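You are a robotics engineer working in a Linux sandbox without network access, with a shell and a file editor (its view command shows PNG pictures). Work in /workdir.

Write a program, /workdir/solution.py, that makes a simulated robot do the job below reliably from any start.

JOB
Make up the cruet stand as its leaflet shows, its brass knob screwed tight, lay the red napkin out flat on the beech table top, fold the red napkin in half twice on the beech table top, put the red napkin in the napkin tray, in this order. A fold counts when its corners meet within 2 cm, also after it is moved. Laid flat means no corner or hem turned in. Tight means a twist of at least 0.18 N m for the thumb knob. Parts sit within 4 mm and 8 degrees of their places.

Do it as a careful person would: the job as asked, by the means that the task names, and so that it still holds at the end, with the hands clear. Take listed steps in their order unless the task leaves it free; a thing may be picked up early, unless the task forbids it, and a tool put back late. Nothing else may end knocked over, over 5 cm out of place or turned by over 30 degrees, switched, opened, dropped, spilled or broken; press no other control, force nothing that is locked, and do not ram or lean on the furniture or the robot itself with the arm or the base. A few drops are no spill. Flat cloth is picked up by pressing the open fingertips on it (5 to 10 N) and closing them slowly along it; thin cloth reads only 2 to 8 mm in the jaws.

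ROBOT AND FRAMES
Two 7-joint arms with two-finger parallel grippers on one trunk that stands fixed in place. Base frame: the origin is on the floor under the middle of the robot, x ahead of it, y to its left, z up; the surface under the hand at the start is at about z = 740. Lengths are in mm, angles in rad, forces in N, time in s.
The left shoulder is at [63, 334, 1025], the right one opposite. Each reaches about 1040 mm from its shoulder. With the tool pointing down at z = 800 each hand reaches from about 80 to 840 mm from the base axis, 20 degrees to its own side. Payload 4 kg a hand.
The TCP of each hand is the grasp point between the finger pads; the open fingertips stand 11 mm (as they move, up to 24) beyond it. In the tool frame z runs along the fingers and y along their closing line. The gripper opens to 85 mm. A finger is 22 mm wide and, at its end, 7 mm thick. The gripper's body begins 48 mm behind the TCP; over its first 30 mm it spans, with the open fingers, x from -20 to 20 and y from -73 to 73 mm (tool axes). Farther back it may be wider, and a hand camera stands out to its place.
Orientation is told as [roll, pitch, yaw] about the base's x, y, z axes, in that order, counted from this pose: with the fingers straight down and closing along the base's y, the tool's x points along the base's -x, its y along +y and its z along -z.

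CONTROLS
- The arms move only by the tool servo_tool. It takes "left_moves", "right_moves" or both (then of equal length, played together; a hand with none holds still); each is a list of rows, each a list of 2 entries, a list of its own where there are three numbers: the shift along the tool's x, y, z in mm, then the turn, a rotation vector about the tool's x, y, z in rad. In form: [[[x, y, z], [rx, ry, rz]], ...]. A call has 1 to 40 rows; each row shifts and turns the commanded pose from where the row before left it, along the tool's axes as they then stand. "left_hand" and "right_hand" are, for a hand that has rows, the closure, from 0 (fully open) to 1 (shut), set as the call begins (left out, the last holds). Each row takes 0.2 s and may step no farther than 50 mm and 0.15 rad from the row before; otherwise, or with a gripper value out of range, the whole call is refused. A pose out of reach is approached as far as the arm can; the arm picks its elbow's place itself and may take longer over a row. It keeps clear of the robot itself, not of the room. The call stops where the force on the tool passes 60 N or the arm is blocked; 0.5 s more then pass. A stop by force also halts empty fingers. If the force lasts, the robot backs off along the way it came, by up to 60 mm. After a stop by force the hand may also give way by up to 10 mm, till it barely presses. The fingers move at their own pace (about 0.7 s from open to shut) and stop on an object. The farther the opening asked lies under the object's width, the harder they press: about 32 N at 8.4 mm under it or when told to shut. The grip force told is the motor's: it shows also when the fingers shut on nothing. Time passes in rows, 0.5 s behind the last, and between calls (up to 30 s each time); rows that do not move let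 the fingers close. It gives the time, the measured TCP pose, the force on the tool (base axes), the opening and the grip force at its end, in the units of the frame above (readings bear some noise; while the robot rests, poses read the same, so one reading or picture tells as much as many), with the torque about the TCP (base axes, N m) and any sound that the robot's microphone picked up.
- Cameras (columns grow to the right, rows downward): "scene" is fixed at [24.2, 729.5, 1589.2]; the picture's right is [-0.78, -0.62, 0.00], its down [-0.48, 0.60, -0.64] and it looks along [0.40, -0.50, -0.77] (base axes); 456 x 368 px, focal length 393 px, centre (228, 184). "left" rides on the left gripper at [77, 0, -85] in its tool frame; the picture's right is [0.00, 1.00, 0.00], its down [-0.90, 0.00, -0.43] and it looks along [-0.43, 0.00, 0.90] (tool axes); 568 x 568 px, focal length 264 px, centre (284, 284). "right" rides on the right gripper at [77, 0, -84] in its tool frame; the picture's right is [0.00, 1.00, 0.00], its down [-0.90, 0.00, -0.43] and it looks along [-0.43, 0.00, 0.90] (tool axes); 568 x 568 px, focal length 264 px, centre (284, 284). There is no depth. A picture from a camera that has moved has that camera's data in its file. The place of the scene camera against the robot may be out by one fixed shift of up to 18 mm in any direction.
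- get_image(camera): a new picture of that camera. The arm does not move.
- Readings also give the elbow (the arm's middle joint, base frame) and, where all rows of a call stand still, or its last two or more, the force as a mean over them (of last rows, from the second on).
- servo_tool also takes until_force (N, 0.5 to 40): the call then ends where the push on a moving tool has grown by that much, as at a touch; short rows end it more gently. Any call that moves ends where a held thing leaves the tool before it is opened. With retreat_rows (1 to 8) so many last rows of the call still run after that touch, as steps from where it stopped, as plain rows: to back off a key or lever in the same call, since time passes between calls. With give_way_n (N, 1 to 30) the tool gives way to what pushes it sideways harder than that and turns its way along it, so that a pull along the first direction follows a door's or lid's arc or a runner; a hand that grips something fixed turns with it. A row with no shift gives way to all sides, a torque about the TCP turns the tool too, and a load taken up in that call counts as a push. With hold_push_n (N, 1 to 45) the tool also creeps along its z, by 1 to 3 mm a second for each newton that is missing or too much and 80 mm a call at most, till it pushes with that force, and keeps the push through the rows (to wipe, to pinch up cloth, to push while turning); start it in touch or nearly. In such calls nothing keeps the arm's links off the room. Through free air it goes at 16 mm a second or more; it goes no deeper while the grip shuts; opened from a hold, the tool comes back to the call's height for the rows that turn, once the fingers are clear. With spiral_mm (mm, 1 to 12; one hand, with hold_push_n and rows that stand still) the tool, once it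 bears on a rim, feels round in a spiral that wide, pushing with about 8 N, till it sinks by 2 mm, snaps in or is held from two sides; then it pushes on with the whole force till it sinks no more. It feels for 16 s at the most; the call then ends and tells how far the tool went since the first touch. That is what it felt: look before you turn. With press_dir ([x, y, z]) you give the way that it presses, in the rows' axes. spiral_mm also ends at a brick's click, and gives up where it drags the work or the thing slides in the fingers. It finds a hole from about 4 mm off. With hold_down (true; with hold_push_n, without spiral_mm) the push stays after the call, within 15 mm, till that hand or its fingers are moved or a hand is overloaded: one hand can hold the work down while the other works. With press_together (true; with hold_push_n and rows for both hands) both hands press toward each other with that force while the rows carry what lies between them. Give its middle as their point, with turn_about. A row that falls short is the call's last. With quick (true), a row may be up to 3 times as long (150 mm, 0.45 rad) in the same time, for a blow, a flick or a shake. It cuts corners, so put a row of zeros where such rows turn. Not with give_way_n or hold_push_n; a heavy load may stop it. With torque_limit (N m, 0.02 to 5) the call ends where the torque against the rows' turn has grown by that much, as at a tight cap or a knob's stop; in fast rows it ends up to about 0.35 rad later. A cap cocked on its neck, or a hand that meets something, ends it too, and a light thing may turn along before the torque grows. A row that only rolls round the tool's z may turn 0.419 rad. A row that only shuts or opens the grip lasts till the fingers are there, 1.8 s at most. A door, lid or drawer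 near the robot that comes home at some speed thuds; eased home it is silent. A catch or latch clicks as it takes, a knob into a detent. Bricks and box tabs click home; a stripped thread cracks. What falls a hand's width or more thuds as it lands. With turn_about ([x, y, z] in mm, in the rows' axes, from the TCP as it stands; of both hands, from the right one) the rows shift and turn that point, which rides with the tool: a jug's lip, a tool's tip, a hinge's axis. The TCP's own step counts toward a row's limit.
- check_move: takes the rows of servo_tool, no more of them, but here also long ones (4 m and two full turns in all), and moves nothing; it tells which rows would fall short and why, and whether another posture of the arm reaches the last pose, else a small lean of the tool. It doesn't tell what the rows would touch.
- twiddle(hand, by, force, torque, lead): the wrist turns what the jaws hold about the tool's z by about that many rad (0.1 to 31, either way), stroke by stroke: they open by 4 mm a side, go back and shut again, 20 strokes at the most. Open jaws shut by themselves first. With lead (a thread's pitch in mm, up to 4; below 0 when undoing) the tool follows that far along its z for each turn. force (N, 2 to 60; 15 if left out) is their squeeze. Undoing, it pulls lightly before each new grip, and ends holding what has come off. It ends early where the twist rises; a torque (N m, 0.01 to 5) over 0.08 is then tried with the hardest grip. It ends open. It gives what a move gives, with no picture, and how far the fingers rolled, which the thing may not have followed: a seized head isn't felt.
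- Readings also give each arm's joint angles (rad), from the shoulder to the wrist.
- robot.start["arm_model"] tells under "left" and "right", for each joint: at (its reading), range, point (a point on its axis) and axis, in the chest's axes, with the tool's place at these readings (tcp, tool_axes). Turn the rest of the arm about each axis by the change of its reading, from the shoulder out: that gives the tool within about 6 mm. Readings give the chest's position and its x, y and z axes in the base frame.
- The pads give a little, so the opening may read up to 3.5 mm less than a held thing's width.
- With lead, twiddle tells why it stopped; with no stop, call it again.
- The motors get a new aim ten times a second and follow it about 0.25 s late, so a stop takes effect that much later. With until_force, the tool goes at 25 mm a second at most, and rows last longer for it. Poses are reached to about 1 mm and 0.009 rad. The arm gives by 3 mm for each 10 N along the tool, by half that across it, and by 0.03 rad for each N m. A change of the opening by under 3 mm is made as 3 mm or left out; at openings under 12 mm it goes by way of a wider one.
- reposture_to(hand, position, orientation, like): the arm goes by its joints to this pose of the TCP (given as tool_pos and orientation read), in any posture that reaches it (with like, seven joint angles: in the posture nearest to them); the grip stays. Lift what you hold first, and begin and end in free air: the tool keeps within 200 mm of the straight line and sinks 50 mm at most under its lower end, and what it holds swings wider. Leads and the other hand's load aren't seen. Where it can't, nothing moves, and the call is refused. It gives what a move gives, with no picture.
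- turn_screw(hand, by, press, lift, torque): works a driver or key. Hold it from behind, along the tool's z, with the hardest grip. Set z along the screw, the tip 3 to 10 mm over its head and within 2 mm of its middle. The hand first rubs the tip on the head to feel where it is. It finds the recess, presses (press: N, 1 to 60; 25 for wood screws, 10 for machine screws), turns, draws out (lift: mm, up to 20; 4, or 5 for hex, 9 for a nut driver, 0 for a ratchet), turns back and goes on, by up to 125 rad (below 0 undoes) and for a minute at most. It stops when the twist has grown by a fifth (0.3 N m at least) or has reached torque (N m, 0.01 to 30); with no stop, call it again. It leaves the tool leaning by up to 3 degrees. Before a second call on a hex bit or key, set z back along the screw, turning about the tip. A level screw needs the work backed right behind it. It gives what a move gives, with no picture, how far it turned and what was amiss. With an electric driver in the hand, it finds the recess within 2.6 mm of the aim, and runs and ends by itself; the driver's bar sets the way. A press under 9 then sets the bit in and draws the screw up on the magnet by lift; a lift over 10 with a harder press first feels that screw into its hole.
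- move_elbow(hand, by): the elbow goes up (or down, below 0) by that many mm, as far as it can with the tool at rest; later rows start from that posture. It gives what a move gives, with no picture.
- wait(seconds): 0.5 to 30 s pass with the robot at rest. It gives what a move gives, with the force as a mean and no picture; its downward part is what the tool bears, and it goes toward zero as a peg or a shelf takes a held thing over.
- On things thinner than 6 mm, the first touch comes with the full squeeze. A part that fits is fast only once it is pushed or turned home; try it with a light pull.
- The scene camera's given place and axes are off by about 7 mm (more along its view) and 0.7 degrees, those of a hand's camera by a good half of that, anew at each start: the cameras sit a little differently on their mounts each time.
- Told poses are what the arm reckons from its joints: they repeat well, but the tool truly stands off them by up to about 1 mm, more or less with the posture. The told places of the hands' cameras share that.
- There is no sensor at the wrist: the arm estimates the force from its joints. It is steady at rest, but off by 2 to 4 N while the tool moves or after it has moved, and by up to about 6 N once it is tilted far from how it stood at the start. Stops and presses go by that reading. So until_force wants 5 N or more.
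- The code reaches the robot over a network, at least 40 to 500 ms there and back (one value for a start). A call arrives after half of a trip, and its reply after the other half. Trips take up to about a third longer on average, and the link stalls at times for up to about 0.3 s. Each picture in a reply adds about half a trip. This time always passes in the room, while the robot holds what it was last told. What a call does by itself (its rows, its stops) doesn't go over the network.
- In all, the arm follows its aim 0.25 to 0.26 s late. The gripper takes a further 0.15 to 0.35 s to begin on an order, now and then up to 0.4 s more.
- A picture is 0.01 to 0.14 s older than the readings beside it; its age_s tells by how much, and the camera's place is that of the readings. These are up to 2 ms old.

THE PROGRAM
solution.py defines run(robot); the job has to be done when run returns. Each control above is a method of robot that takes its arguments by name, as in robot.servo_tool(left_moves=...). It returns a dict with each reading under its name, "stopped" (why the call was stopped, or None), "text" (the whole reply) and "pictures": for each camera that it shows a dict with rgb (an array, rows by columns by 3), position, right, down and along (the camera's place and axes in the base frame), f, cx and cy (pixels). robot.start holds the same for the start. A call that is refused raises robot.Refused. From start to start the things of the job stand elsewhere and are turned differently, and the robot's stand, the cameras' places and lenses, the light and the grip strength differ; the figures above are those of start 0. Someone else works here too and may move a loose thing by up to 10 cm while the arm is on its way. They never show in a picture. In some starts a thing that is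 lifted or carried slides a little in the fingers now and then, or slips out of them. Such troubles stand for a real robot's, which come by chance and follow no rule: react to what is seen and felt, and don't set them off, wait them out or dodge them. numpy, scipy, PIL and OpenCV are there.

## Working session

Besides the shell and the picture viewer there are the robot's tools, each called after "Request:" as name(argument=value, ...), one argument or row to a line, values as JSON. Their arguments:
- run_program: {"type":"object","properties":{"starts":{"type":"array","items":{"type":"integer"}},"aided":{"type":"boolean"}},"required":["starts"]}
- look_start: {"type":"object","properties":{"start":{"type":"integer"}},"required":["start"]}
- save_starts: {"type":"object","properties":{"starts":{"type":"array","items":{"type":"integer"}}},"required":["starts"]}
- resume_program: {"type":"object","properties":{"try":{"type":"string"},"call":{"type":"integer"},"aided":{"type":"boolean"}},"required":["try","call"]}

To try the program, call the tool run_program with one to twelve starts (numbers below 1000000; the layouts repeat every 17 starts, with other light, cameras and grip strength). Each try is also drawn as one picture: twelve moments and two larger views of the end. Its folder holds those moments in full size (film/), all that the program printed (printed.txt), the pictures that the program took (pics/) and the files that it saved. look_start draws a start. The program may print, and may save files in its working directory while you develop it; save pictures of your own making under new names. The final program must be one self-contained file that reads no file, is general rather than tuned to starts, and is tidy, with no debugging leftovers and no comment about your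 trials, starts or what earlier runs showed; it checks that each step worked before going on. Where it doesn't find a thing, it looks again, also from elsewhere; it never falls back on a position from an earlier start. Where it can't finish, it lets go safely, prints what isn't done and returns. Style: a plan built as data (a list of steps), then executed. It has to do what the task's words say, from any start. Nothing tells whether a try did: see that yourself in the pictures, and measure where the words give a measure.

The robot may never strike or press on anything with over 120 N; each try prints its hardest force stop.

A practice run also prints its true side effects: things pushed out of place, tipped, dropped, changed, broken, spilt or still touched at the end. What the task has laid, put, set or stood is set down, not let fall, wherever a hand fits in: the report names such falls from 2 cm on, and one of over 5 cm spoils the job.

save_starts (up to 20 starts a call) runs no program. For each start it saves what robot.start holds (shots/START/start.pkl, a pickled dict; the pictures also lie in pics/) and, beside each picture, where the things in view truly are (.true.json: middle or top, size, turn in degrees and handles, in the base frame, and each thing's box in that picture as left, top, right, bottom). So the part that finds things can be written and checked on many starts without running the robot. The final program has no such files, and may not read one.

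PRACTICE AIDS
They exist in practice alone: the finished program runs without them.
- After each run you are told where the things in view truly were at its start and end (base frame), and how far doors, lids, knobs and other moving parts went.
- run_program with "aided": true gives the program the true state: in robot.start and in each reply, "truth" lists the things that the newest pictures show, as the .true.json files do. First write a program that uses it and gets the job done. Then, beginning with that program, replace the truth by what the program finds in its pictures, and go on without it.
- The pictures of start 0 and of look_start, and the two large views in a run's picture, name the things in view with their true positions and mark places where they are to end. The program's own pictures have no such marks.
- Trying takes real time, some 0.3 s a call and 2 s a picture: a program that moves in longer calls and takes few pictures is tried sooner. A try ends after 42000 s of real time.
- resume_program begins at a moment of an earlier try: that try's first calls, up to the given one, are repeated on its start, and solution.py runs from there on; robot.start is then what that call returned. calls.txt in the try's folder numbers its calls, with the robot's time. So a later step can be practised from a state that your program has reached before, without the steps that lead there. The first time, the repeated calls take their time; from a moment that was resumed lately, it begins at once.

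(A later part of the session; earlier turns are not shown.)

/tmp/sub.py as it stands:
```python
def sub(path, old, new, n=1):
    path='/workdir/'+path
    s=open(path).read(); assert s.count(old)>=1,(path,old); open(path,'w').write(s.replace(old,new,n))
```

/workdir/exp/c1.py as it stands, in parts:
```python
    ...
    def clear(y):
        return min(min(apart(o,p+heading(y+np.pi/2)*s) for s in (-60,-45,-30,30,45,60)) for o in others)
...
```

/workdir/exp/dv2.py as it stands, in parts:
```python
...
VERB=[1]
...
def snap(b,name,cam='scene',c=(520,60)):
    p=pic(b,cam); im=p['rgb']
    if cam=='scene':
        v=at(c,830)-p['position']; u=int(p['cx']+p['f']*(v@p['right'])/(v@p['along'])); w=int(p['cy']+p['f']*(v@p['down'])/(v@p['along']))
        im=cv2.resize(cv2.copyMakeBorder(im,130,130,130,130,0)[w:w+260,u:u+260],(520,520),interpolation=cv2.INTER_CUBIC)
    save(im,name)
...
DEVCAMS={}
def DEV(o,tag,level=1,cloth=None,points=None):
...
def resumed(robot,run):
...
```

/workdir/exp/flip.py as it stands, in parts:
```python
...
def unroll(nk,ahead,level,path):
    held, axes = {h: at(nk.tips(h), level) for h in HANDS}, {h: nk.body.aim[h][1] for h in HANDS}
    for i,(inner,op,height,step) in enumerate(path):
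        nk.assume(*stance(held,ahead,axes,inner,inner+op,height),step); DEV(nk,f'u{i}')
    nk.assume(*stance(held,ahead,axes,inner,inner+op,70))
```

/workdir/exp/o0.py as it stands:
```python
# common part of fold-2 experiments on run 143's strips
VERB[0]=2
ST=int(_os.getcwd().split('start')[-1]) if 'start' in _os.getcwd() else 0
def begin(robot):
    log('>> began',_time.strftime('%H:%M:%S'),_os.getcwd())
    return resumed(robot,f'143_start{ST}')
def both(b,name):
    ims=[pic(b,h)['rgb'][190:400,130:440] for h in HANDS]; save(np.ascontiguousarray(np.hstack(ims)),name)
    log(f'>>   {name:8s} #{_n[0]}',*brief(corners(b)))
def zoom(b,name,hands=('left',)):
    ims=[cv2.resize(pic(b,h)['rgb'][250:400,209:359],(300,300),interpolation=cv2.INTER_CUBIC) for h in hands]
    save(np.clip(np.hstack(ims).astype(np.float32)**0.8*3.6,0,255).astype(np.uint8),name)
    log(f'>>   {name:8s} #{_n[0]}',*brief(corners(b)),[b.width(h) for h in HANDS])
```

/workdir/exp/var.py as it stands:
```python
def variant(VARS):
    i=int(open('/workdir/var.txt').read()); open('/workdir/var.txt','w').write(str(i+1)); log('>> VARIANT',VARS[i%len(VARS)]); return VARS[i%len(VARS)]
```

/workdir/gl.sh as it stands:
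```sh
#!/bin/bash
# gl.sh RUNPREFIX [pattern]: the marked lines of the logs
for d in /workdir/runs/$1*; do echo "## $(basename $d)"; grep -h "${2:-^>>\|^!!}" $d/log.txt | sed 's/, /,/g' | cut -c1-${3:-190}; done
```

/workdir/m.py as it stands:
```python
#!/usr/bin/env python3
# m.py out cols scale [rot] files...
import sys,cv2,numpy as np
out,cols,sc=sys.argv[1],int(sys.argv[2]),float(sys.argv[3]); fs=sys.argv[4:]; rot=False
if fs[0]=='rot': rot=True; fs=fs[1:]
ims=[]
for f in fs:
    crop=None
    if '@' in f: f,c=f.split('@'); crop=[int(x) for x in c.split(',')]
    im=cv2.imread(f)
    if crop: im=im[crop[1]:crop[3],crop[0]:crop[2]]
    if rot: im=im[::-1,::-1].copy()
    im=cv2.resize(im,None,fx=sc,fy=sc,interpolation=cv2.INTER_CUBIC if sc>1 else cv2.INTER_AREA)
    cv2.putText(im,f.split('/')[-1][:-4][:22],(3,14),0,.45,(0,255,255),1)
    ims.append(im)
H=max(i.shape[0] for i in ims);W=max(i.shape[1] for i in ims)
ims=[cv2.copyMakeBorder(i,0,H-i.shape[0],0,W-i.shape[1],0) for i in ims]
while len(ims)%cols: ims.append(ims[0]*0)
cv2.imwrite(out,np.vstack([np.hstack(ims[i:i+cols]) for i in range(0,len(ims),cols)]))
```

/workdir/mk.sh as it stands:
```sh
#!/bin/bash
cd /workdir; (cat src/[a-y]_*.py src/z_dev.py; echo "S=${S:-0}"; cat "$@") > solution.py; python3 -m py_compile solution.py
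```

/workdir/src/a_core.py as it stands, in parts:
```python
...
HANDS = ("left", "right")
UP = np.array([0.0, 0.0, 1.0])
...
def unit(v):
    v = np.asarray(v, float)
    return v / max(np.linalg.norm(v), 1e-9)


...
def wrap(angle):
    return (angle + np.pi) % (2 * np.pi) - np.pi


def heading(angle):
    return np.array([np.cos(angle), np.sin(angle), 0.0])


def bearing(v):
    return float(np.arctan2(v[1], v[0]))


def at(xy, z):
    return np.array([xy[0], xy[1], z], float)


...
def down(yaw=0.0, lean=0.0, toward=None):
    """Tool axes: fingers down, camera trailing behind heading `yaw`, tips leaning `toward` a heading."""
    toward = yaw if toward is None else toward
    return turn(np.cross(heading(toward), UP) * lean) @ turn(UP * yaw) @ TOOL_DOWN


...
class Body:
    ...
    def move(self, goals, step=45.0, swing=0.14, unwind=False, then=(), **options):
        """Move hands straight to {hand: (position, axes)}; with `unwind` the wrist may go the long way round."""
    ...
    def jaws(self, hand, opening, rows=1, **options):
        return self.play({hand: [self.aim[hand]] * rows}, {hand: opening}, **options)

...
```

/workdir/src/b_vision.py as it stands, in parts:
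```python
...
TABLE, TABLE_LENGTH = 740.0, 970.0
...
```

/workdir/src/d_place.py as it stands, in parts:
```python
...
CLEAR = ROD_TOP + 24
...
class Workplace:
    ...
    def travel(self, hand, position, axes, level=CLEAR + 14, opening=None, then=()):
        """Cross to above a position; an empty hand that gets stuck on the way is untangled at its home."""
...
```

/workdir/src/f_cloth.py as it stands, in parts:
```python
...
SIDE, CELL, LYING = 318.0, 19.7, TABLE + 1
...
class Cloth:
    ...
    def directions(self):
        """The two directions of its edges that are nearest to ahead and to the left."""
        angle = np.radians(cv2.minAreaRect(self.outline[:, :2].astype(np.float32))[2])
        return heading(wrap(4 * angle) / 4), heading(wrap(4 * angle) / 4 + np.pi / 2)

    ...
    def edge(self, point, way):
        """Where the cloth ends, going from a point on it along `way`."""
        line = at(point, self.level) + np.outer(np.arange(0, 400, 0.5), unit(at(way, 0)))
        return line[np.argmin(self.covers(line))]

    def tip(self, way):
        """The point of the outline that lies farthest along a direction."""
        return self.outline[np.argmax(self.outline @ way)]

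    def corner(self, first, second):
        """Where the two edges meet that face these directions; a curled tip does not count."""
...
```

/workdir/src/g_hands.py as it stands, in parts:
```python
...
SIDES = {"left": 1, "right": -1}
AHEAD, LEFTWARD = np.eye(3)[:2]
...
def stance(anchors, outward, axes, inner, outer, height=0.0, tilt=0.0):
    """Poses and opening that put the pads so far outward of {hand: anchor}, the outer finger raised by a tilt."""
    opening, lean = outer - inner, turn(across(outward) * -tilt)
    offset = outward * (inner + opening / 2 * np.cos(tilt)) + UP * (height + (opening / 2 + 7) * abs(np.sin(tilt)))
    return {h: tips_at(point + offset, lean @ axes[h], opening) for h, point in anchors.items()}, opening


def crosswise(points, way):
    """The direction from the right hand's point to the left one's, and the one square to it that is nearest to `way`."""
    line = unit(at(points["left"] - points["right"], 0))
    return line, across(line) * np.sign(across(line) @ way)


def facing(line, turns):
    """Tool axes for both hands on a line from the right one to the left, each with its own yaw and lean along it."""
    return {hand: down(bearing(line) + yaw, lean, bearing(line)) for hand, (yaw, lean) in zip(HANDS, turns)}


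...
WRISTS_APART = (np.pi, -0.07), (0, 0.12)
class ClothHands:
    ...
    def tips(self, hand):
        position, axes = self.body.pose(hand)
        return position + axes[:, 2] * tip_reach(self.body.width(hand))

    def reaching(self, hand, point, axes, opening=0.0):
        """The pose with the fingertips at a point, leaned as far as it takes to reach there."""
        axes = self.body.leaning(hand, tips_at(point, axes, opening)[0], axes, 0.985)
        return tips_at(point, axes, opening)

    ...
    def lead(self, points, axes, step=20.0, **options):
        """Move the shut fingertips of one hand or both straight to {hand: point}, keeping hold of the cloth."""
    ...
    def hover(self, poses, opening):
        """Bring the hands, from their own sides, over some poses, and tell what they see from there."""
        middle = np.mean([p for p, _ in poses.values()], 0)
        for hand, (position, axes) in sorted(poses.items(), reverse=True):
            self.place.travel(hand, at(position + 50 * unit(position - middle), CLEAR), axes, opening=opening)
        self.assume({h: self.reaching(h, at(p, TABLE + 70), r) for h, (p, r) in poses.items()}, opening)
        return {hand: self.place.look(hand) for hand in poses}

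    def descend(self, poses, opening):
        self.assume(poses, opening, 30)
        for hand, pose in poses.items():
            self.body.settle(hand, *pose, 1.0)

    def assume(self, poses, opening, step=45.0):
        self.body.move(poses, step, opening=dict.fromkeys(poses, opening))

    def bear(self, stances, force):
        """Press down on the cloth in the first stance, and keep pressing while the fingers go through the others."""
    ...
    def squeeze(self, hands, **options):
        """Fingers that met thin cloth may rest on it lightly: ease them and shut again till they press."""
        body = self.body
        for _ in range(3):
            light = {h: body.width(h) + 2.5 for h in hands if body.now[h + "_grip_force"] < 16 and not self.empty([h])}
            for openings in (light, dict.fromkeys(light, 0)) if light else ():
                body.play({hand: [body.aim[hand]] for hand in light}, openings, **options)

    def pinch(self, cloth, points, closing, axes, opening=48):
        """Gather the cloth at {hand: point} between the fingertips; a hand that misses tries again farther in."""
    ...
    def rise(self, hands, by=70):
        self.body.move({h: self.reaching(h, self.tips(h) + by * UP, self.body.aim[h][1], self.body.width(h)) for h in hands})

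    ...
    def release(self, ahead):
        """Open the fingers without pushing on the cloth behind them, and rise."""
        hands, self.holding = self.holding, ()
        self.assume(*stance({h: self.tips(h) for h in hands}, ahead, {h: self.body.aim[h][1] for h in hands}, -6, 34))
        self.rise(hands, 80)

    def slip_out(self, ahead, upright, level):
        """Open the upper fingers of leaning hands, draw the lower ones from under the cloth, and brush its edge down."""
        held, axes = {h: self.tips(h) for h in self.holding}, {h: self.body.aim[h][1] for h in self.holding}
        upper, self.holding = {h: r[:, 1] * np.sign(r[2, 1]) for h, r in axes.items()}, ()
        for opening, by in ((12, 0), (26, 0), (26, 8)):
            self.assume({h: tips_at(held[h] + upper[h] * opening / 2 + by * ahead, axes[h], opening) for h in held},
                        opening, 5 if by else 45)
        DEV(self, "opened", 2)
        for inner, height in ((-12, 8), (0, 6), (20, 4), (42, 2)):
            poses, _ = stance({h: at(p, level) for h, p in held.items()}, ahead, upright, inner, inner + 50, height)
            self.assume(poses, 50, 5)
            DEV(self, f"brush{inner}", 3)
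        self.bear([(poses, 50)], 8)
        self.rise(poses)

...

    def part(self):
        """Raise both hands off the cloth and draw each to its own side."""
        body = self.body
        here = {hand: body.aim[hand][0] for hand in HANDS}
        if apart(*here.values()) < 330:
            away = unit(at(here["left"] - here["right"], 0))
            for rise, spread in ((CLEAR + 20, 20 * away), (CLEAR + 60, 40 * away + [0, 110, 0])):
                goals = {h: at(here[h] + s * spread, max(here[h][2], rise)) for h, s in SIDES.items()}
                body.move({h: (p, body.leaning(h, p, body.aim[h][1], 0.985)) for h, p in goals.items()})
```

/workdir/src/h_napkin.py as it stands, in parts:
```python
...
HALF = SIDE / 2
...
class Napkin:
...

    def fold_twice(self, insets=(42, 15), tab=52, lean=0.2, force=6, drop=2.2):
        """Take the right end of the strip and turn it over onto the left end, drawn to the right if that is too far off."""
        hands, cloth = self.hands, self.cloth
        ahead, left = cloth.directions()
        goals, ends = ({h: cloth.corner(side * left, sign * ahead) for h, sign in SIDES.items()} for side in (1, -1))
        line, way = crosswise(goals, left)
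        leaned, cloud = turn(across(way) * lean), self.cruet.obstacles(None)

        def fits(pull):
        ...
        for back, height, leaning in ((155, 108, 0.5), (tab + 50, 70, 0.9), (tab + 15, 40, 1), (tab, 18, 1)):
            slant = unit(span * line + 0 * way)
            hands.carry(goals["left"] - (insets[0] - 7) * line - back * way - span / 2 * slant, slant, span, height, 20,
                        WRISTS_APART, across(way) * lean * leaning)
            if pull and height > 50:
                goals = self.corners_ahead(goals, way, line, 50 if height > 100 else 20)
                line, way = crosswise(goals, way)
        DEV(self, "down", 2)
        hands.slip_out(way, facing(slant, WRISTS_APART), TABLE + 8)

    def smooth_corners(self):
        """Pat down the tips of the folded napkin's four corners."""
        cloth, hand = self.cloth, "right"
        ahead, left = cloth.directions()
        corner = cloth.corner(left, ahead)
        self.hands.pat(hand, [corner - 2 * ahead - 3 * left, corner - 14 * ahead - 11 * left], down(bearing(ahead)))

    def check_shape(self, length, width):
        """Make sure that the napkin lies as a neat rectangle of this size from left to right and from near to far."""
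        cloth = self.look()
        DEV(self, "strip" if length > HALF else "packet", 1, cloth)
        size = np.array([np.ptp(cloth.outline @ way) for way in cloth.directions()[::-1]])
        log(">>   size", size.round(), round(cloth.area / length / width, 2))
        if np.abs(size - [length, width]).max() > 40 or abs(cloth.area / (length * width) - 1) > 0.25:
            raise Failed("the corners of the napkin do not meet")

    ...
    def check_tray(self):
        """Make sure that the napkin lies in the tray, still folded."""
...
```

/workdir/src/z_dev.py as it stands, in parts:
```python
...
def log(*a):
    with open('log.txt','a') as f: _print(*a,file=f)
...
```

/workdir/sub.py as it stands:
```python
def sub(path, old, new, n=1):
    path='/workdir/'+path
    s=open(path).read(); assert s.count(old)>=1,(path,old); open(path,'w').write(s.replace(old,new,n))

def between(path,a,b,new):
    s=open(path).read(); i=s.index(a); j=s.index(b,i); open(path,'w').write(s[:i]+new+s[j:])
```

```bash
cd /workdir && ./gl.sh 162 | cut -c1-130; python3 m.py v/a.png 4 0.7 $(ls runs/162*/s[01]*.png | tail -12)
```

```text
## 162_start78
>> VARIANT {}
>> began 20:51:44
>> strip call 3 t 1205.8 open 0.52 area 0.476 32 [545,172,741] [1,6,5] 01 [553,-145,741] [3,10,1]
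>>   size [327. 169.] 0.95
>> ABCD 3 2 1 0
>>   bite 47
>>   bite 47
>>   scooped  #18 32 [545,172,741] [4,4,5] 01 [552,-91,749] [0,-5,13] tips [([518,-86,744],2.3),([424,-84,748],2.7)]
>>   lifted   #20 32 [546,164,741] [6,0,5] 01 [552,-92,804] [0,-4,13] tips [([518,-89,800],2.3),([424,-81,800],2.3)]
>>   hung     #23 01 [587,-43,1081] [0,-2,14] 32 [541,-55,791] [35,7,18] tips [([555,-52,1075],2.3),([465,-81,1076],2.3)]
>>   a325     #25 01 [622,-162,1070] [-2,2,14] 32 [583,-164,778] [35,1,18] tips [([593,-172,1060],2.3),([503,-200,1060],2.3)]
>>   a310     #27 01 [618,-148,1040] [-2,1,15] 32 [575,-149,749] [34,5,18] tips [([588,-157,1032],2.3),([497,-186,1032],2.3)]
>>   a245     #29 01 [600,-85,999] [0,-2,15] 32 [576,-170,741] [17,59,1] tips [([568,-93,993],2.3),([486,-132,997],2.3)]
>>   a150     #31 01 [558,14,909] [1,-2,14] 23 [586,-108,741] [-13,-37,3] tips [([526,6,906],2.3),([455,-41,911],2.3)]
>>   a85      #33 01 [548,56,883] [0,-4,19] 23 [577,-90,741] [-26,-25,1] tips [([516,46,881],2.3),([420,37,866],2.7)]
>>   a0       #36 01 [530,148,881] [-1,-3,18] 23 [551,-11,741] [-28,-26,1] tips [([498,139,878],2.3),([402,113,873],2.7)]
>>   goals [547,-11,741] [393,-64,741]
>>   goals [544,8,741] [397,-71,741]
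>>   down     #46 order 2301 [547,9,741] [[-24,-32,1],[-21,32,12],[-21,29,30]] SPREAD 67 64 tips [([494,33,749],2.3),([403,5,750],
>>   opened   #48 order 3201 [525,-27,741] [[25,34,0],[9,37,5],[11,36,6]] SPREAD 42 42 tips [([501,13,751],47.1),([409,-15,750],46
>>   opened   #56 order 2310 [552,1,741] [[-24,-30,1],[-15,-11,2],[-21,-7,9]] SPREAD 38 38 tips [([495,28,742],57.8),([404,-1,743]
>> packet call 64 t 1282.8 open 0.29 area 0.26 order 3210 [529,-33,741] [[23,34,0],[9,22,2],[6,23,5]] SPREAD 41 41
>>   size [162. 177.] 1.04
```

View /workdir/v/a.png

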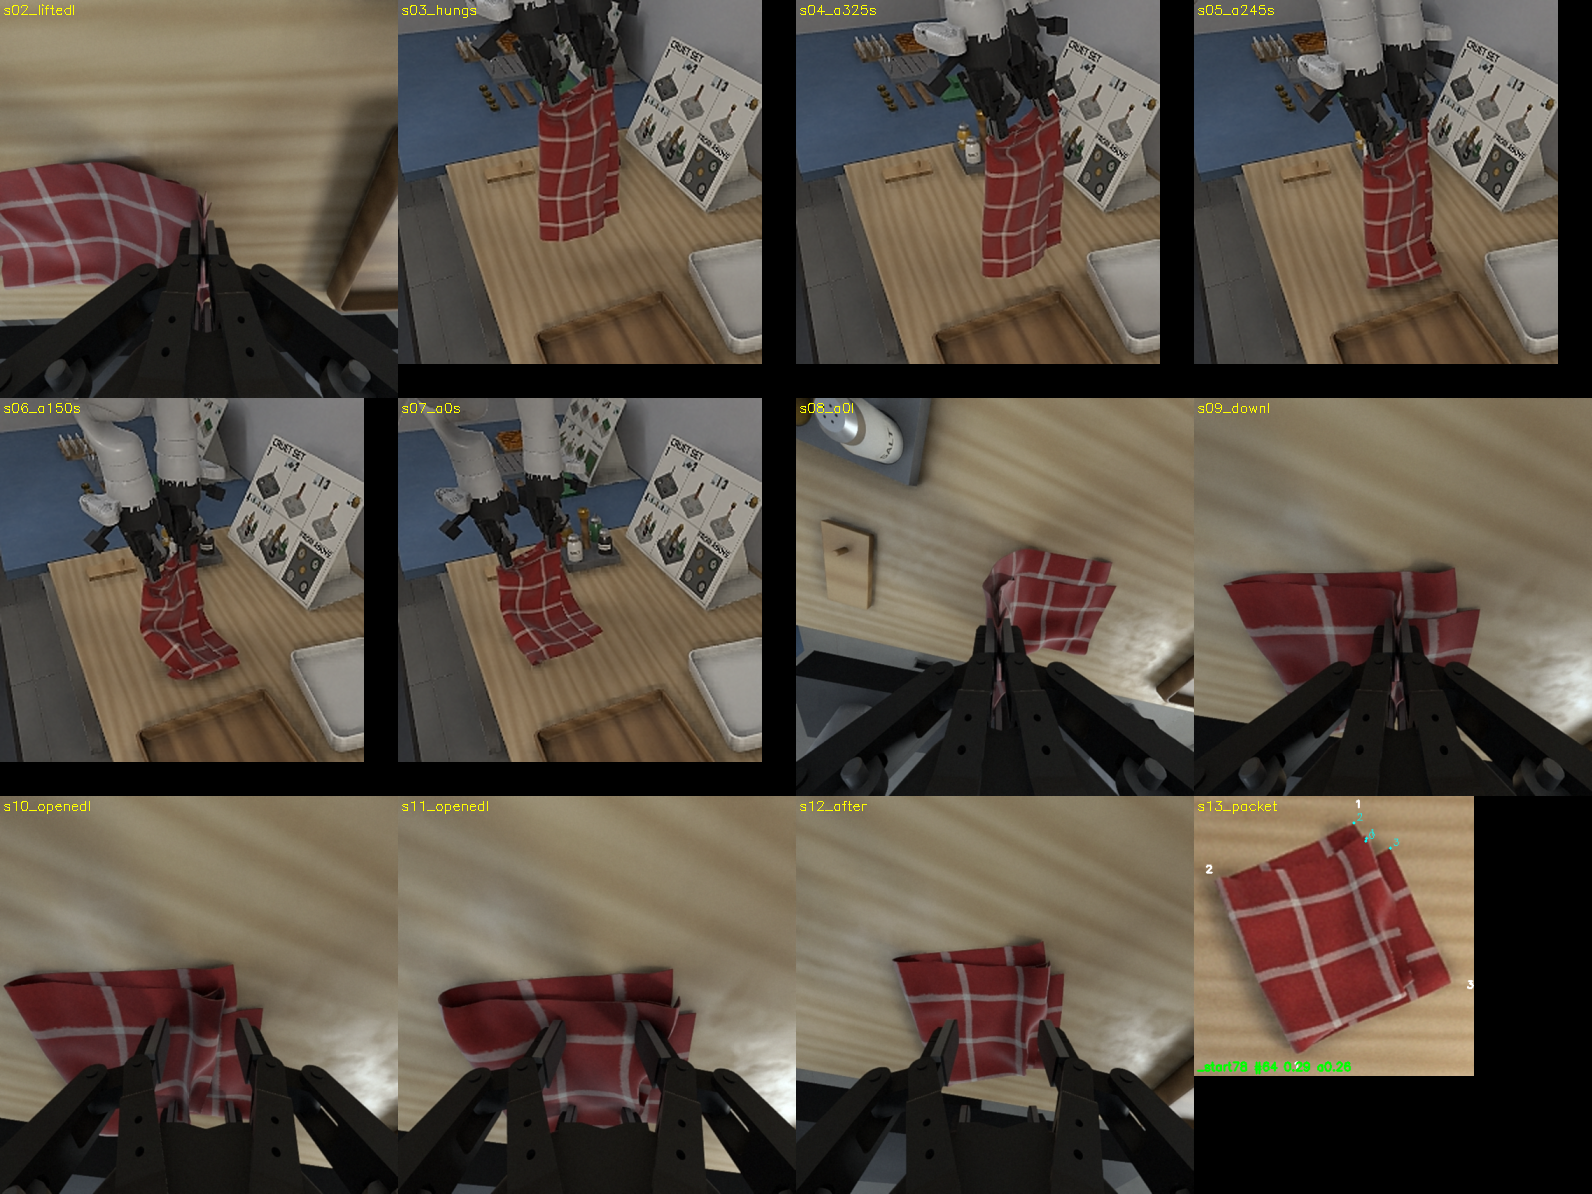

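```bash
cd /workdir
python3 - <<'E'
exec(open('/workdir/sub.py').read())
between('src/g_hands.py',"    def slip_out(","    def part(self)",'''    def unroll(self, ahead, line, upright, brush=20, pin=-6, tilt=0.015, aside=24, force=6):
        """Let go of an end that was turned over, push its roll ahead, then pin the cloth behind it and stroke it flat."""
        held, self.holding = {hand: at(self.tips(hand), TABLE + 12) for hand in HANDS}, ()
        for inner, outer, height in ((0, 30, 4), (brush, brush + 40, 0), (brush, brush + 40, 35)):
            self.assume(*stance(held, ahead, upright, inner, outer, height), 6)
            DEV(self, f"brush{inner}", 2)
        held["left"] += aside * line
        stances = [stance(held, ahead, upright, pin, pin + w, tilt=tilt) for w in (4, 26, 48, 68)]
        self.assume(*stance(held, ahead, upright, pin, pin + 4, 35), 8)
        self.assume(*stances[0])
        DEV(self, "poised", 2)
        self.bear(stances, force)
        DEV(self, "ironed", 2)
        self.rise(HANDS)

''')
sub('src/h_napkin.py',"def fold_twice(self, insets=(42, 15), tab=52, lean=0.2, force=6, drop=2.2):","def fold_twice(self, insets=(42, 15), tab=58, lean=0.0, force=6, drop=2.2, **more):")
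sub('src/h_napkin.py',"hands.slip_out(way, facing(slant, WRISTS_APART), TABLE + 8)","hands.unroll(way, line, facing(slant, WRISTS_APART), **more)")
between('src/h_napkin.py',"    def smooth_corners(","    def check_shape(","")
E
cat > exp/q3.py <<'E'
V=variant(eval(open('/workdir/vars.txt').read()))
def run(robot):
    nk,b=resumed(robot,f'158_start{ST}'); log('>> began',_time.strftime('%H:%M:%S'))
    VERB[0]=1; DEVCAMS.clear(); DEVCAMS.update(down='l',brush0='l',brush20='l',poised='l',ironed='l',w48='l')
    nk.check_shape(SIDE,HALF); DEVCAMS.pop('w48')
    nk.fold_twice(**V); snap(b,'after','left'); nk.check_shape(HALF,HALF)
E
cat > cz.py <<'E'
import sys,glob,cv2,numpy as np
ims=[]
for r in sys.argv[2:]:
  for f in sorted(glob.glob(f'runs/{r}*/s[0-9]*.png')):
    im=cv2.imread(f)
    if 'strip' in f: continue
    im=cv2.resize(im[190:430,164:404] if im.shape[0]==568 else im,(320,320),interpolation=cv2.INTER_CUBIC)
    im=np.clip(im.astype(np.float32)**0.85*2.6,0,255).astype(np.uint8)
    cv2.putText(im,r+f.split('/')[-1][3:-4],(3,14),0,.5,(0,0,0),1); ims.append(im)
c=int(sys.argv[1]); ims+=[ims[0]*0]*(-len(ims)%c)
cv2.imwrite('v/a.png',np.vstack([np.hstack(ims[i:i+c]) for i in range(0,len(ims),c)]))
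E
S=78 ./mk.sh exp/dv2.py exp/var.py exp/o0.py exp/q3.py
```

```text
(no output)
```

Request:
resume_program(
  try="158_start78",
  call=531,
  aided=true,
)

```text
start 78: the program ran to its end; ended at 1269 s after 49 calls; force stops 0; side effects: none; picture: runs/163_start78/film.png
truly, at the start (base frame, mm): cruet stand middle [633.0, 317.0, 803.0], turned -4.0 degrees; handle post middle [464.0, 329.0, 796.0], turned -92.0 degrees; salt shaker middle [339.0, 191.0, 778.0], turned -53.0 degrees; pepper shaker middle [556.0, 151.0, 778.0], turned -170.0 degrees; sesame oil cruet middle [529.0, 69.0, 784.0], turned -12.0 degrees; rice vinegar cruet middle [448.0, 1.0, 784.0], turned 9.0 degrees; thumb knob middle [353.0, 390.0, 751.0], turned -68.0 degrees; red napkin middle [722.0, -320.0, 770.0], its own corners [[682.0, -197.0, 759.0], [629.0, -376.0, 756.0], [782.0, -439.0, 757.0], [809.0, -262.0, 757.0]], 32% lying open; beech table top top [648.0, -50.0, 740.0], turned -90.0 degrees; napkin tray top [458.0, -370.0, 745.0], turned -90.0 degrees; peg board middle [434.0, 330.0, 755.0], turned -92.0 degrees; napkin tray middle [458.0, -370.0, 754.0], turned -90.0 degrees; leaflet middle [869.0, 173.0, 873.0], turned -87.0 degrees
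truly, at the end (base frame, mm): cruet stand middle [633.0, 317.0, 803.0], turned -4.0 degrees; handle post middle [632.0, 317.0, 810.0], turned -90.0 degrees; salt shaker middle [591.0, 280.0, 790.0], turned -15.0 degrees; pepper shaker middle [669.0, 275.0, 790.0], turned -35.0 degrees; sesame oil cruet middle [595.0, 359.0, 796.0], turned -79.0 degrees; rice vinegar cruet middle [674.0, 354.0, 796.0], turned -133.0 degrees; thumb knob middle [633.0, 317.0, 865.0], turned 38.0 degrees; red napkin middle [469.0, 133.0, 745.0], its own corners [[547.0, 198.0, 744.0], [548.0, 211.0, 751.0], [555.0, 195.0, 742.0], [548.0, 190.0, 741.0]], 28% lying open; beech table top top [648.0, -50.0, 740.0], turned -90.0 degrees; napkin tray top [458.0, -370.0, 745.0], turned -90.0 degrees; peg board middle [434.0, 330.0, 755.0], turned -92.0 degrees
```

```bash
cd /workdir && ./gl.sh 163 | cut -c1-130; python3 cz.py 4 163
```

```text
## 163_start78
>> VARIANT {}
>> began 20:57:39
>> strip call 3 t 1205.7 open 0.52 area 0.477 32 [545,172,741] [1,6,5] 01 [553,-145,741] [3,10,1]
>>   size [327. 168.] 0.95
>>   pull 0.0 239.42284250792778
>>   bite 47
>>   bite 46
>>   scooped  #22 32 [545,172,741] [4,4,5] 01 [556,-91,749] [-2,-5,11] tips [([517,-86,745],2.7),([431,-84,750],3.4)]
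>>   lifted
>>   down     #28 order 3201 [546,173,741] [[4,3,4],[2,-50,21],[1,-54,32]] SPREAD 63 57 tips [([509,124,759],2.7),([423,126,759],3
>>   brush0   #30 order 3012 [548,173,741] [[-1,-48,6],[1,-47,7],[6,3,7]] SPREAD 51 51 tips [([509,140,756],29.6),([423,142,756],3
>>   brush20  #32 order 3201 [550,175,741] [[6,2,7],[-4,-35,11],[-1,-35,13]] SPREAD 38 38 tips [([510,165,752],40.7),([423,167,752
>>   brush20  #34 order 3201 [550,175,741] [[7,3,7],[-3,-33,13],[0,-33,15]] SPREAD 37 37 tips [([511,165,787],40.7),([423,167,788]
>>   poised   #37 order 3201 [550,175,741] [[7,3,7],[-3,-33,13],[0,-33,15]] SPREAD 37 37 tips [([533,121,752],3.0),([422,123,753],
>>   ironed   #42 order 3120 [548,190,740] [[-1,23,1],[7,5,1],[-5,14,3]] SPREAD 23 23 tips [([533,152,742],68.4),([423,156,744],71
>> packet call 49 t 1268.5 open 0.28 area 0.253 order 3201 [548,190,741] [[7,5,1],[-1,8,3],[0,21,10]] SPREAD 23 21
>>   size [168. 170.] 1.01
```

View /workdir/v/a.png

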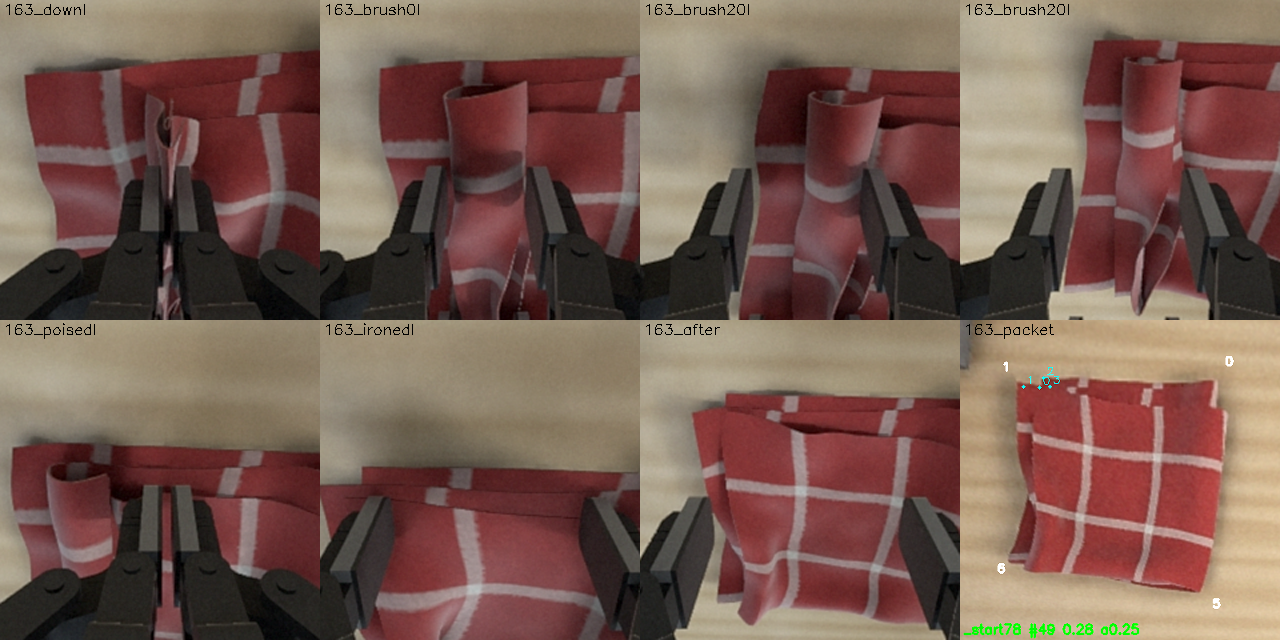

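```bash
cd /workdir && cat > exp/q3.py <<'E'
V=variant(eval(open('/workdir/vars.txt').read()))
def press(nk,hand,points,axes,force=8):
    hs,b=nk.hands,nk.body
    nk.place.travel(hand,at(points[0],CLEAR),axes,opening=0)
    for p in points:
        b.move({hand:hs.reaching(hand,at(p,TABLE+40),axes)}); pose=hs.reaching(hand,at(p,TABLE+12),axes); b.move({hand:pose},14)
        hs.bear([({hand:pose},0)],force); hs.rise([hand],40); DEV(nk,'pressed',1)
def stow2(self,depth=7,opening=44):
    hands, hand, cloth = self.hands, "right", self.cloth
    tray = self.tray
    ends = {h: cloth.corner(-LEFTWARD, sign * AHEAD) for h, sign in SIDES.items()}
    line, outward = crosswise(ends, -LEFTWARD)
    spine = cloth.edge(sum(ends.values()) / 2 - 25 * outward, outward)
    hands.pinch(cloth,{hand:spine-depth*outward+6*UP},line,{hand:down(bearing(outward))},opening); DEV(self,'pinched',1)
    yaw = wrap(4 * tray.angle) / 4
    way, goal = heading(yaw - np.pi / 2), tray.middle + np.clip((spine - tray.middle) @ heading(yaw), -10, 10) * heading(yaw)
    hands.lead({hand: hands.tips(hand) + 25 * outward + 30 * UP}, {hand: down(bearing(outward))})
    for along, height in ((-160, 50), (-50, 50), (30, 40), (68, 12)):
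        if (goal + along * way - hands.tips(hand)) @ way > 0:
            hands.lead({hand: goal + along * way + height * UP}, {hand: down(bearing(way))})
            DEV(self, "drag", 1)
    hands.holding=(); self.body.jaws(hand,44,3); hands.rise([hand])
def run(robot):
    nk,b=resumed(robot,f'158_start{ST}'); log('>> began',_time.strftime('%H:%M:%S'))
    VERB[0]=1; DEVCAMS.clear(); DEVCAMS.update(pressed='r',pinched='r',drag='s')
    nk.check_shape(SIDE,HALF)
    nk.fold_twice(**V); snap(b,'after','left'); nk.check_shape(HALF,HALF)
    a,l=nk.cloth.directions(); c=nk.cloth.corner(-l,a)
    press(nk,'right',[c+12*l-16*a,c+12*l-60*a],down(bearing(a))); nk.check_shape(HALF,HALF)
    stow2(nk); nk.check_tray()
E
echo "[dict(tab=68)]" > vars.txt; S=78 ./mk.sh exp/dv2.py exp/var.py exp/o0.py exp/q3.py
```

```text
(no output)
```

Request:
resume_program(
  try="158_start78",
  call=531,
  aided=true,
)

```text
start 78: the program crashed; ended at 1320 s after 81 calls; force stops 0; side effects: none; picture: runs/164_start78/film.png
truly, at the start (base frame, mm): cruet stand middle [633.0, 317.0, 803.0], turned -4.0 degrees; handle post middle [464.0, 329.0, 796.0], turned -92.0 degrees; salt shaker middle [339.0, 191.0, 778.0], turned -53.0 degrees; pepper shaker middle [556.0, 151.0, 778.0], turned -170.0 degrees; sesame oil cruet middle [529.0, 69.0, 784.0], turned -12.0 degrees; rice vinegar cruet middle [448.0, 1.0, 784.0], turned 9.0 degrees; thumb knob middle [353.0, 390.0, 751.0], turned -68.0 degrees; red napkin middle [722.0, -320.0, 770.0], its own corners [[682.0, -197.0, 759.0], [629.0, -376.0, 756.0], [782.0, -439.0, 757.0], [809.0, -262.0, 757.0]], 32% lying open; beech table top top [648.0, -50.0, 740.0], turned -90.0 degrees; napkin tray top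 [458.0, -370.0, 745.0], turned -90.0 degrees; peg board middle [434.0, 330.0, 755.0], turned -92.0 degrees; napkin tray middle [458.0, -370.0, 754.0], turned -90.0 degrees; leaflet middle [869.0, 173.0, 873.0], turned -87.0 degrees
truly, at the end (base frame, mm): cruet stand middle [633.0, 317.0, 803.0], turned -4.0 degrees; salt shaker middle [591.0, 280.0, 790.0], turned -15.0 degrees; pepper shaker middle [669.0, 275.0, 790.0], turned -35.0 degrees; thumb knob middle [633.0, 317.0, 865.0], turned 38.0 degrees; red napkin middle [441.0, -374.0, 754.0], its own corners [[487.0, -293.0, 749.0], [480.0, -275.0, 758.0], [494.0, -274.0, 752.0], [488.0, -292.0, 746.0]], 26% lying open; beech table top top [648.0, -50.0, 740.0], turned -90.0 degrees; napkin tray top [458.0, -370.0, 745.0], turned -90.0 degrees; napkin tray middle [458.0, -370.0, 754.0], turned -90.0 degrees; peg board middle [434.0, 330.0, 755.0], turned -92.0 degrees; linen basket middle [720.0, -321.0, 758.0], turned -100.0 degrees; splash collar middle [423.0, -665.0, 753.0], turned -90.0 degrees
Traceback (most recent call last):
  File "solution.py", line 2497, in run
    stow2(nk); nk.check_tray()
               ~~~~~~~~~~~~~^^
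  File "solution.py", line 2243, in check_tray
    raise Failed("the napkin does not lie folded in the tray")
<run_path>.Failed: the napkin does not lie folded in the tray
```

```bash
cd /workdir && ./gl.sh 164 | cut -c1-170; python3 cz.py 4 164
```

```text
## 164_start78
>> VARIANT {'tab': 68}
>> began 21:02:14
>> strip call 3 t 1205.7 open 0.52 area 0.477 32 [545,172,741] [1,6,5] 01 [553,-145,741] [3,10,1]
>>   size [327. 168.] 0.95
>>   pull 0.0 239.42284250792778
>>   bite 47
>>   bite 46
>>   scooped  #22 32 [546,172,741] [3,4,5] 01 [548,-88,741] [4,-6,15] tips [([519,-85,745],2.3),([429,-84,748],2.7)]
>>   lifted
>>   down
>>   brush0
>>   brush20
>>   brush20
>>   poised
>>   ironed
>> packet call 43 t 1265.8 open 0.27 area 0.25 order 3210 [550,179,741] [[7,2,5],[-4,7,12],[-20,-11,18]] SPREAD 32 29
>>   size [169. 173.] 1.0
>>   pressed  #49 order 3210 [550,179,741] [[8,2,5],[-4,7,12],[-20,-12,18]] SPREAD 33 31 tips [([399,419,1068],85.1),([532,35,777],0.0)]
>>   pressed  #54 order 3210 [550,173,741] [[9,2,5],[-3,7,12],[-17,-11,18]] SPREAD 31 29 tips [([399,419,1068],85.1),([488,42,778],0.0)]
>> packet call 58 t 1284.3 open 0.27 area 0.25 order 3210 [550,173,741] [[9,2,5],[-3,7,12],[-17,-11,18]] SPREAD 31 29
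>>   size [169. 173.] 1.0
>>   pinched  #67 order 3201 [525,182,741] [[10,5,3],[-8,-3,6],[-4,9,11]] SPREAD 19 19 tips [([399,419,1068],85.1),([459,39,742],1.5)]
>>   drag     #70 order 3210 [486,-75,741] [[8,8,3],[-7,8,11],[2,-16,14]] SPREAD 27 25 tips [([399,419,1068],85.1),([459,-217,795],1.5)]
>>   drag     #72 order 3201 [489,-185,741] [[8,14,2],[-1,-6,3],[-7,15,10]] SPREAD 22 21 tips [([399,419,1068],85.1),([460,-326,795],1.5)]
>>   drag     #74 order 3021 [495,-264,746] [[-1,-3,9],[8,5,19],[-6,7,26]] SPREAD 27 14 tips [([399,419,1068],85.1),([461,-406,786],1.5)]
>>   drag     #76 order 3021 [487,-292,746] [[0,-1,3],[6,19,6],[-8,18,12]] SPREAD 23 20 tips [([399,419,1068],85.1),([461,-445,759],1.5)]
>> stowed call 81 t 1319.3 open 0.26 area 0.246 order 3021 [488,-292,746] [[-1,-1,3],[6,18,6],[-8,17,12]] SPREAD 22 20
>>   size [174. 169.] 0.98
```

View /workdir/v/a.png

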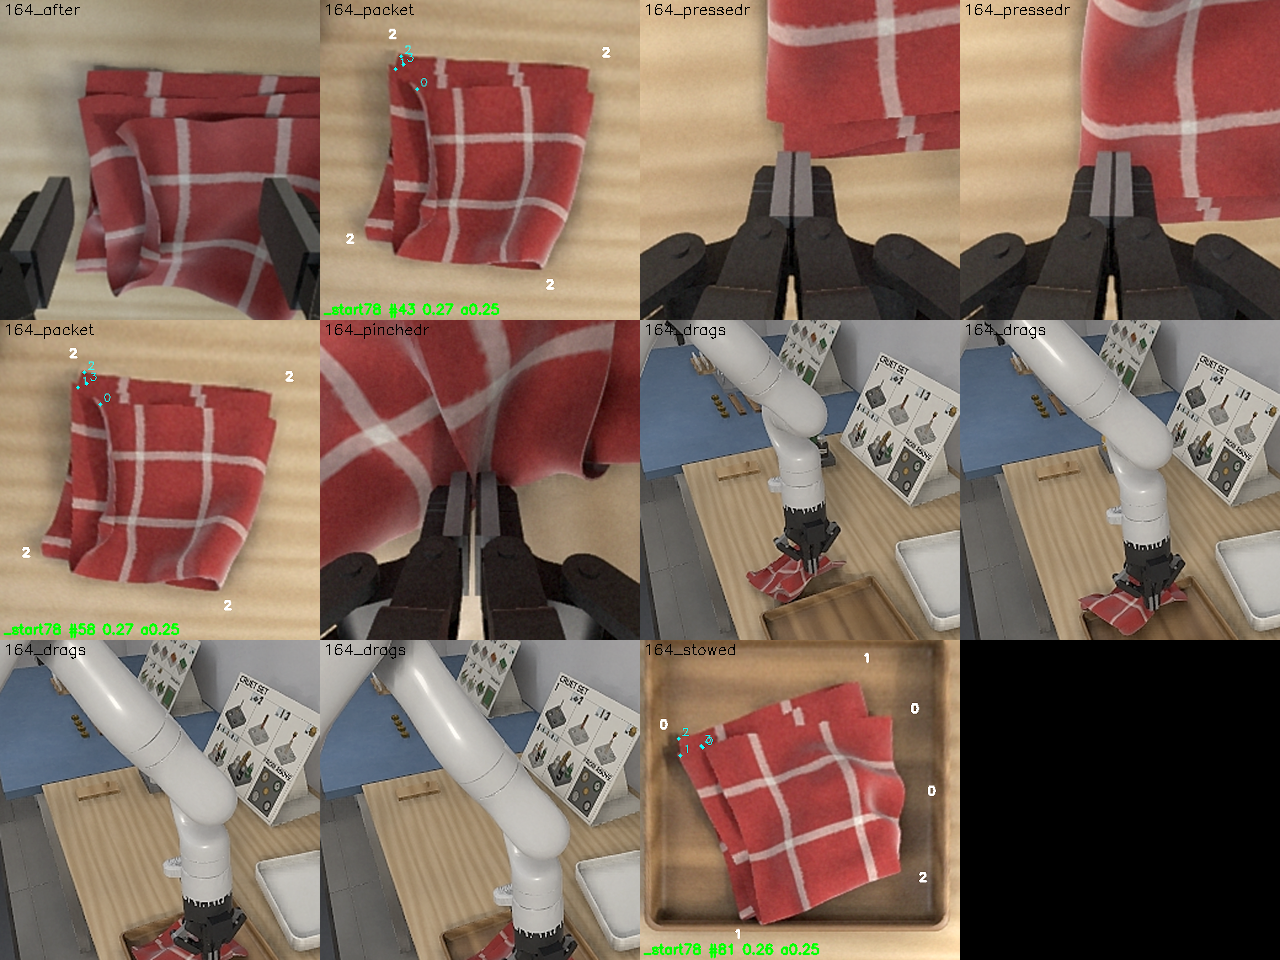

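```bash
cd /workdir && sed -n '572,578p' runs/164*/calls.txt | cut -c1-100
cat > exp/q4.py <<'E'
V=variant(eval(open('/workdir/vars.txt').read()))
def stow3(self,mode='scoop',cells=2.3,force=8):
    hands, hand, cloth, body = self.hands, "right", self.cloth, self.body
    tray = self.tray; a,l=cloth.directions(); out=unit(-a-l); O=cloth.tip(out)
    yaw0=bearing(out)+np.pi/2; axes={hand:down(yaw0)}
    bite=cells*CELL; pins={hand:at(O-bite*out,TABLE+14)}
    stances = [stance(pins, out, axes, 0, w, tilt=-1.5 / (w + 7)) for w in np.linspace(bite+8, 16, 4)]
    hands.hover(*stances[0]); hands.descend(*stances[0]); DEV(self,'pinched',1); hands.bear(stances,force); DEV(self,'pinched',1)
    hands.bear([({hand:(body.aim[hand][0]-6.5*out,body.aim[hand][1])},0)],5)
    hands.squeeze([hand]); hands.holding=(hand,); DEV(self,'pinched',1)
    yaw = wrap(4 * tray.angle) / 4; way=heading(yaw-3*np.pi/4); p0=hands.tips(hand)
    hands.lead({hand: p0 + 20 * out + 30 * UP}, axes); DEV(self,'drag',1)
    for p, height,y in ((p0+[0,-100,0],45,0.4),(tray.middle+[75,150,0],50,0.9), (tray.middle+[50,60,0], 55,0.5), (tray.middle, 55,0.1), (tray.middle+50*way, 45,-0.1), (tray.middle+85*way, 18,-0.1)):
        hands.lead({hand: at(p,TABLE+height)}, {hand: down(bearing(way)+np.pi/2+y)})
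        DEV(self, "drag", 1)
    hands.release(way)
def run(robot):
    nk,b=resumed(robot,f'158_start{ST}'); log('>> began',_time.strftime('%H:%M:%S'))
    VERB[0]=1; DEVCAMS.clear(); DEVCAMS.update(pressed='r',pinched='r',drag='s')
    nk.check_shape(HALF,HALF)
    stow3(nk,**V); nk.check_tray()
E
echo "[{}]" > vars.txt; S=78 ./mk.sh exp/dv2.py exp/var.py exp/o0.py exp/q4.py
```

```text
572 1264.2 s servo_tool
573 1265.8 s servo_tool
574 1266.1 s get_image
575 1268.5 s servo_tool
576 1269.8 s servo_tool
577 1271.0 s servo_tool
578 1273.1 s servo_tool
```

Request:
resume_program(
  try="164_start78",
  call=574,
  aided=true,
)

```text
start 78: the program ran to its end; ended at 1305 s after 34 calls; force stops 0; side effects: none; picture: runs/165_start78/film.png
truly, at the start (base frame, mm): cruet stand middle [633.0, 317.0, 803.0], turned -4.0 degrees; handle post middle [464.0, 329.0, 796.0], turned -92.0 degrees; salt shaker middle [339.0, 191.0, 778.0], turned -53.0 degrees; pepper shaker middle [556.0, 151.0, 778.0], turned -170.0 degrees; sesame oil cruet middle [529.0, 69.0, 784.0], turned -12.0 degrees; rice vinegar cruet middle [448.0, 1.0, 784.0], turned 9.0 degrees; thumb knob middle [353.0, 390.0, 751.0], turned -68.0 degrees; red napkin middle [722.0, -320.0, 770.0], its own corners [[682.0, -197.0, 759.0], [629.0, -376.0, 756.0], [782.0, -439.0, 757.0], [809.0, -262.0, 757.0]], 32% lying open; beech table top top [648.0, -50.0, 740.0], turned -90.0 degrees; napkin tray top [458.0, -370.0, 745.0], turned -90.0 degrees; peg board middle [434.0, 330.0, 755.0], turned -92.0 degrees; napkin tray middle [458.0, -370.0, 754.0], turned -90.0 degrees; leaflet middle [869.0, 173.0, 873.0], turned -87.0 degrees
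truly, at the end (base frame, mm): cruet stand middle [633.0, 317.0, 803.0], turned -4.0 degrees; salt shaker middle [591.0, 280.0, 790.0], turned -15.0 degrees; pepper shaker middle [669.0, 275.0, 790.0], turned -35.0 degrees; sesame oil cruet middle [595.0, 359.0, 796.0], turned -79.0 degrees; rice vinegar cruet middle [674.0, 354.0, 796.0], turned -133.0 degrees; thumb knob middle [633.0, 317.0, 865.0], turned 38.0 degrees; red napkin middle [454.0, -413.0, 751.0], its own corners [[511.0, -356.0, 765.0], [522.0, -339.0, 757.0], [550.0, -344.0, 750.0], [541.0, -346.0, 746.0]], 27% lying open; beech table top top [648.0, -50.0, 740.0], turned -90.0 degrees; napkin tray top [458.0, -370.0, 745.0], turned -90.0 degrees; napkin tray middle [458.0, -370.0, 754.0], turned -90.0 degrees; peg board middle [434.0, 330.0, 755.0], turned -92.0 degrees; linen basket middle [720.0, -321.0, 758.0], turned -100.0 degrees; splash collar middle [423.0, -665.0, 753.0], turned -90.0 degrees
```

```bash
cd /workdir; ./gl.sh 165 | sed 's/tips.*85.1),//' | cut -c1-170; python3 cz.py 4 165
```

```text
## 165_start78
>> VARIANT {}
>> began 21:11:49
>> packet call 3 t 1268.1 open 0.27 area 0.25 order 3210 [550,179,741] [[7,2,5],[-4,7,12],[-20,-11,18]] SPREAD 32 29
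>>   size [168. 174.] 1.0
>>   pinched  #8 order 3210 [550,179,741] [[7,2,5],[-4,7,12],[-20,-11,18]] SPREAD 32 29 ([401,80,755],53.2)]
>>   pinched  #13 order 3210 [549,179,741] [[8,2,5],[-4,7,12],[-20,-11,18]] SPREAD 33 30 ([415,92,742],16.0)]
>>   pinched  #15 order 3210 [549,179,741] [[8,2,4],[-4,7,12],[-19,-11,18]] SPREAD 33 29 ([419,94,742],7.2)]
>>   drag     #17 order 3210 [536,167,741] [[8,2,5],[-6,6,12],[-21,-11,17]] SPREAD 33 31 ([402,81,769],6.1)]
>>   drag     #19 order 3210 [482,131,741] [[6,6,5],[-8,3,12],[-12,-20,17]] SPREAD 33 31 ([419,-6,786],6.1)]
>>   drag     #21 order 3210 [520,-82,741] [[2,8,5],[-8,-2,12],[2,-24,18]] SPREAD 34 32 ([536,-227,792],5.7)]
>>   drag     #23 order 3210 [581,-172,741] [[5,7,4],[-17,-1,8],[-22,-18,11]] SPREAD 37 36 ([513,-316,794],6.1)]
>>   drag     #25 order 3102 [569,-263,753] [[-19,4,2],[-27,-13,11],[-3,5,17]] SPREAD 31 30 ([463,-376,795],6.1)]
>>   drag     #27 order 3210 [558,-321,746] [[9,3,4],[-19,7,12],[-30,-11,19]] SPREAD 44 41 ([428,-411,785],6.1)]
>>   drag     #29 order 3210 [547,-339,746] [[10,3,4],[-18,8,12],[-29,-9,19]] SPREAD 43 40 ([403,-436,758],6.5)]
>> stowed call 34 t 1304.8 open 0.27 area 0.253 order 3210 [541,-346,746] [[9,2,4],[-19,7,11],[-30,-10,19]] SPREAD 43 40
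>>   size [165. 178.] 1.01
```

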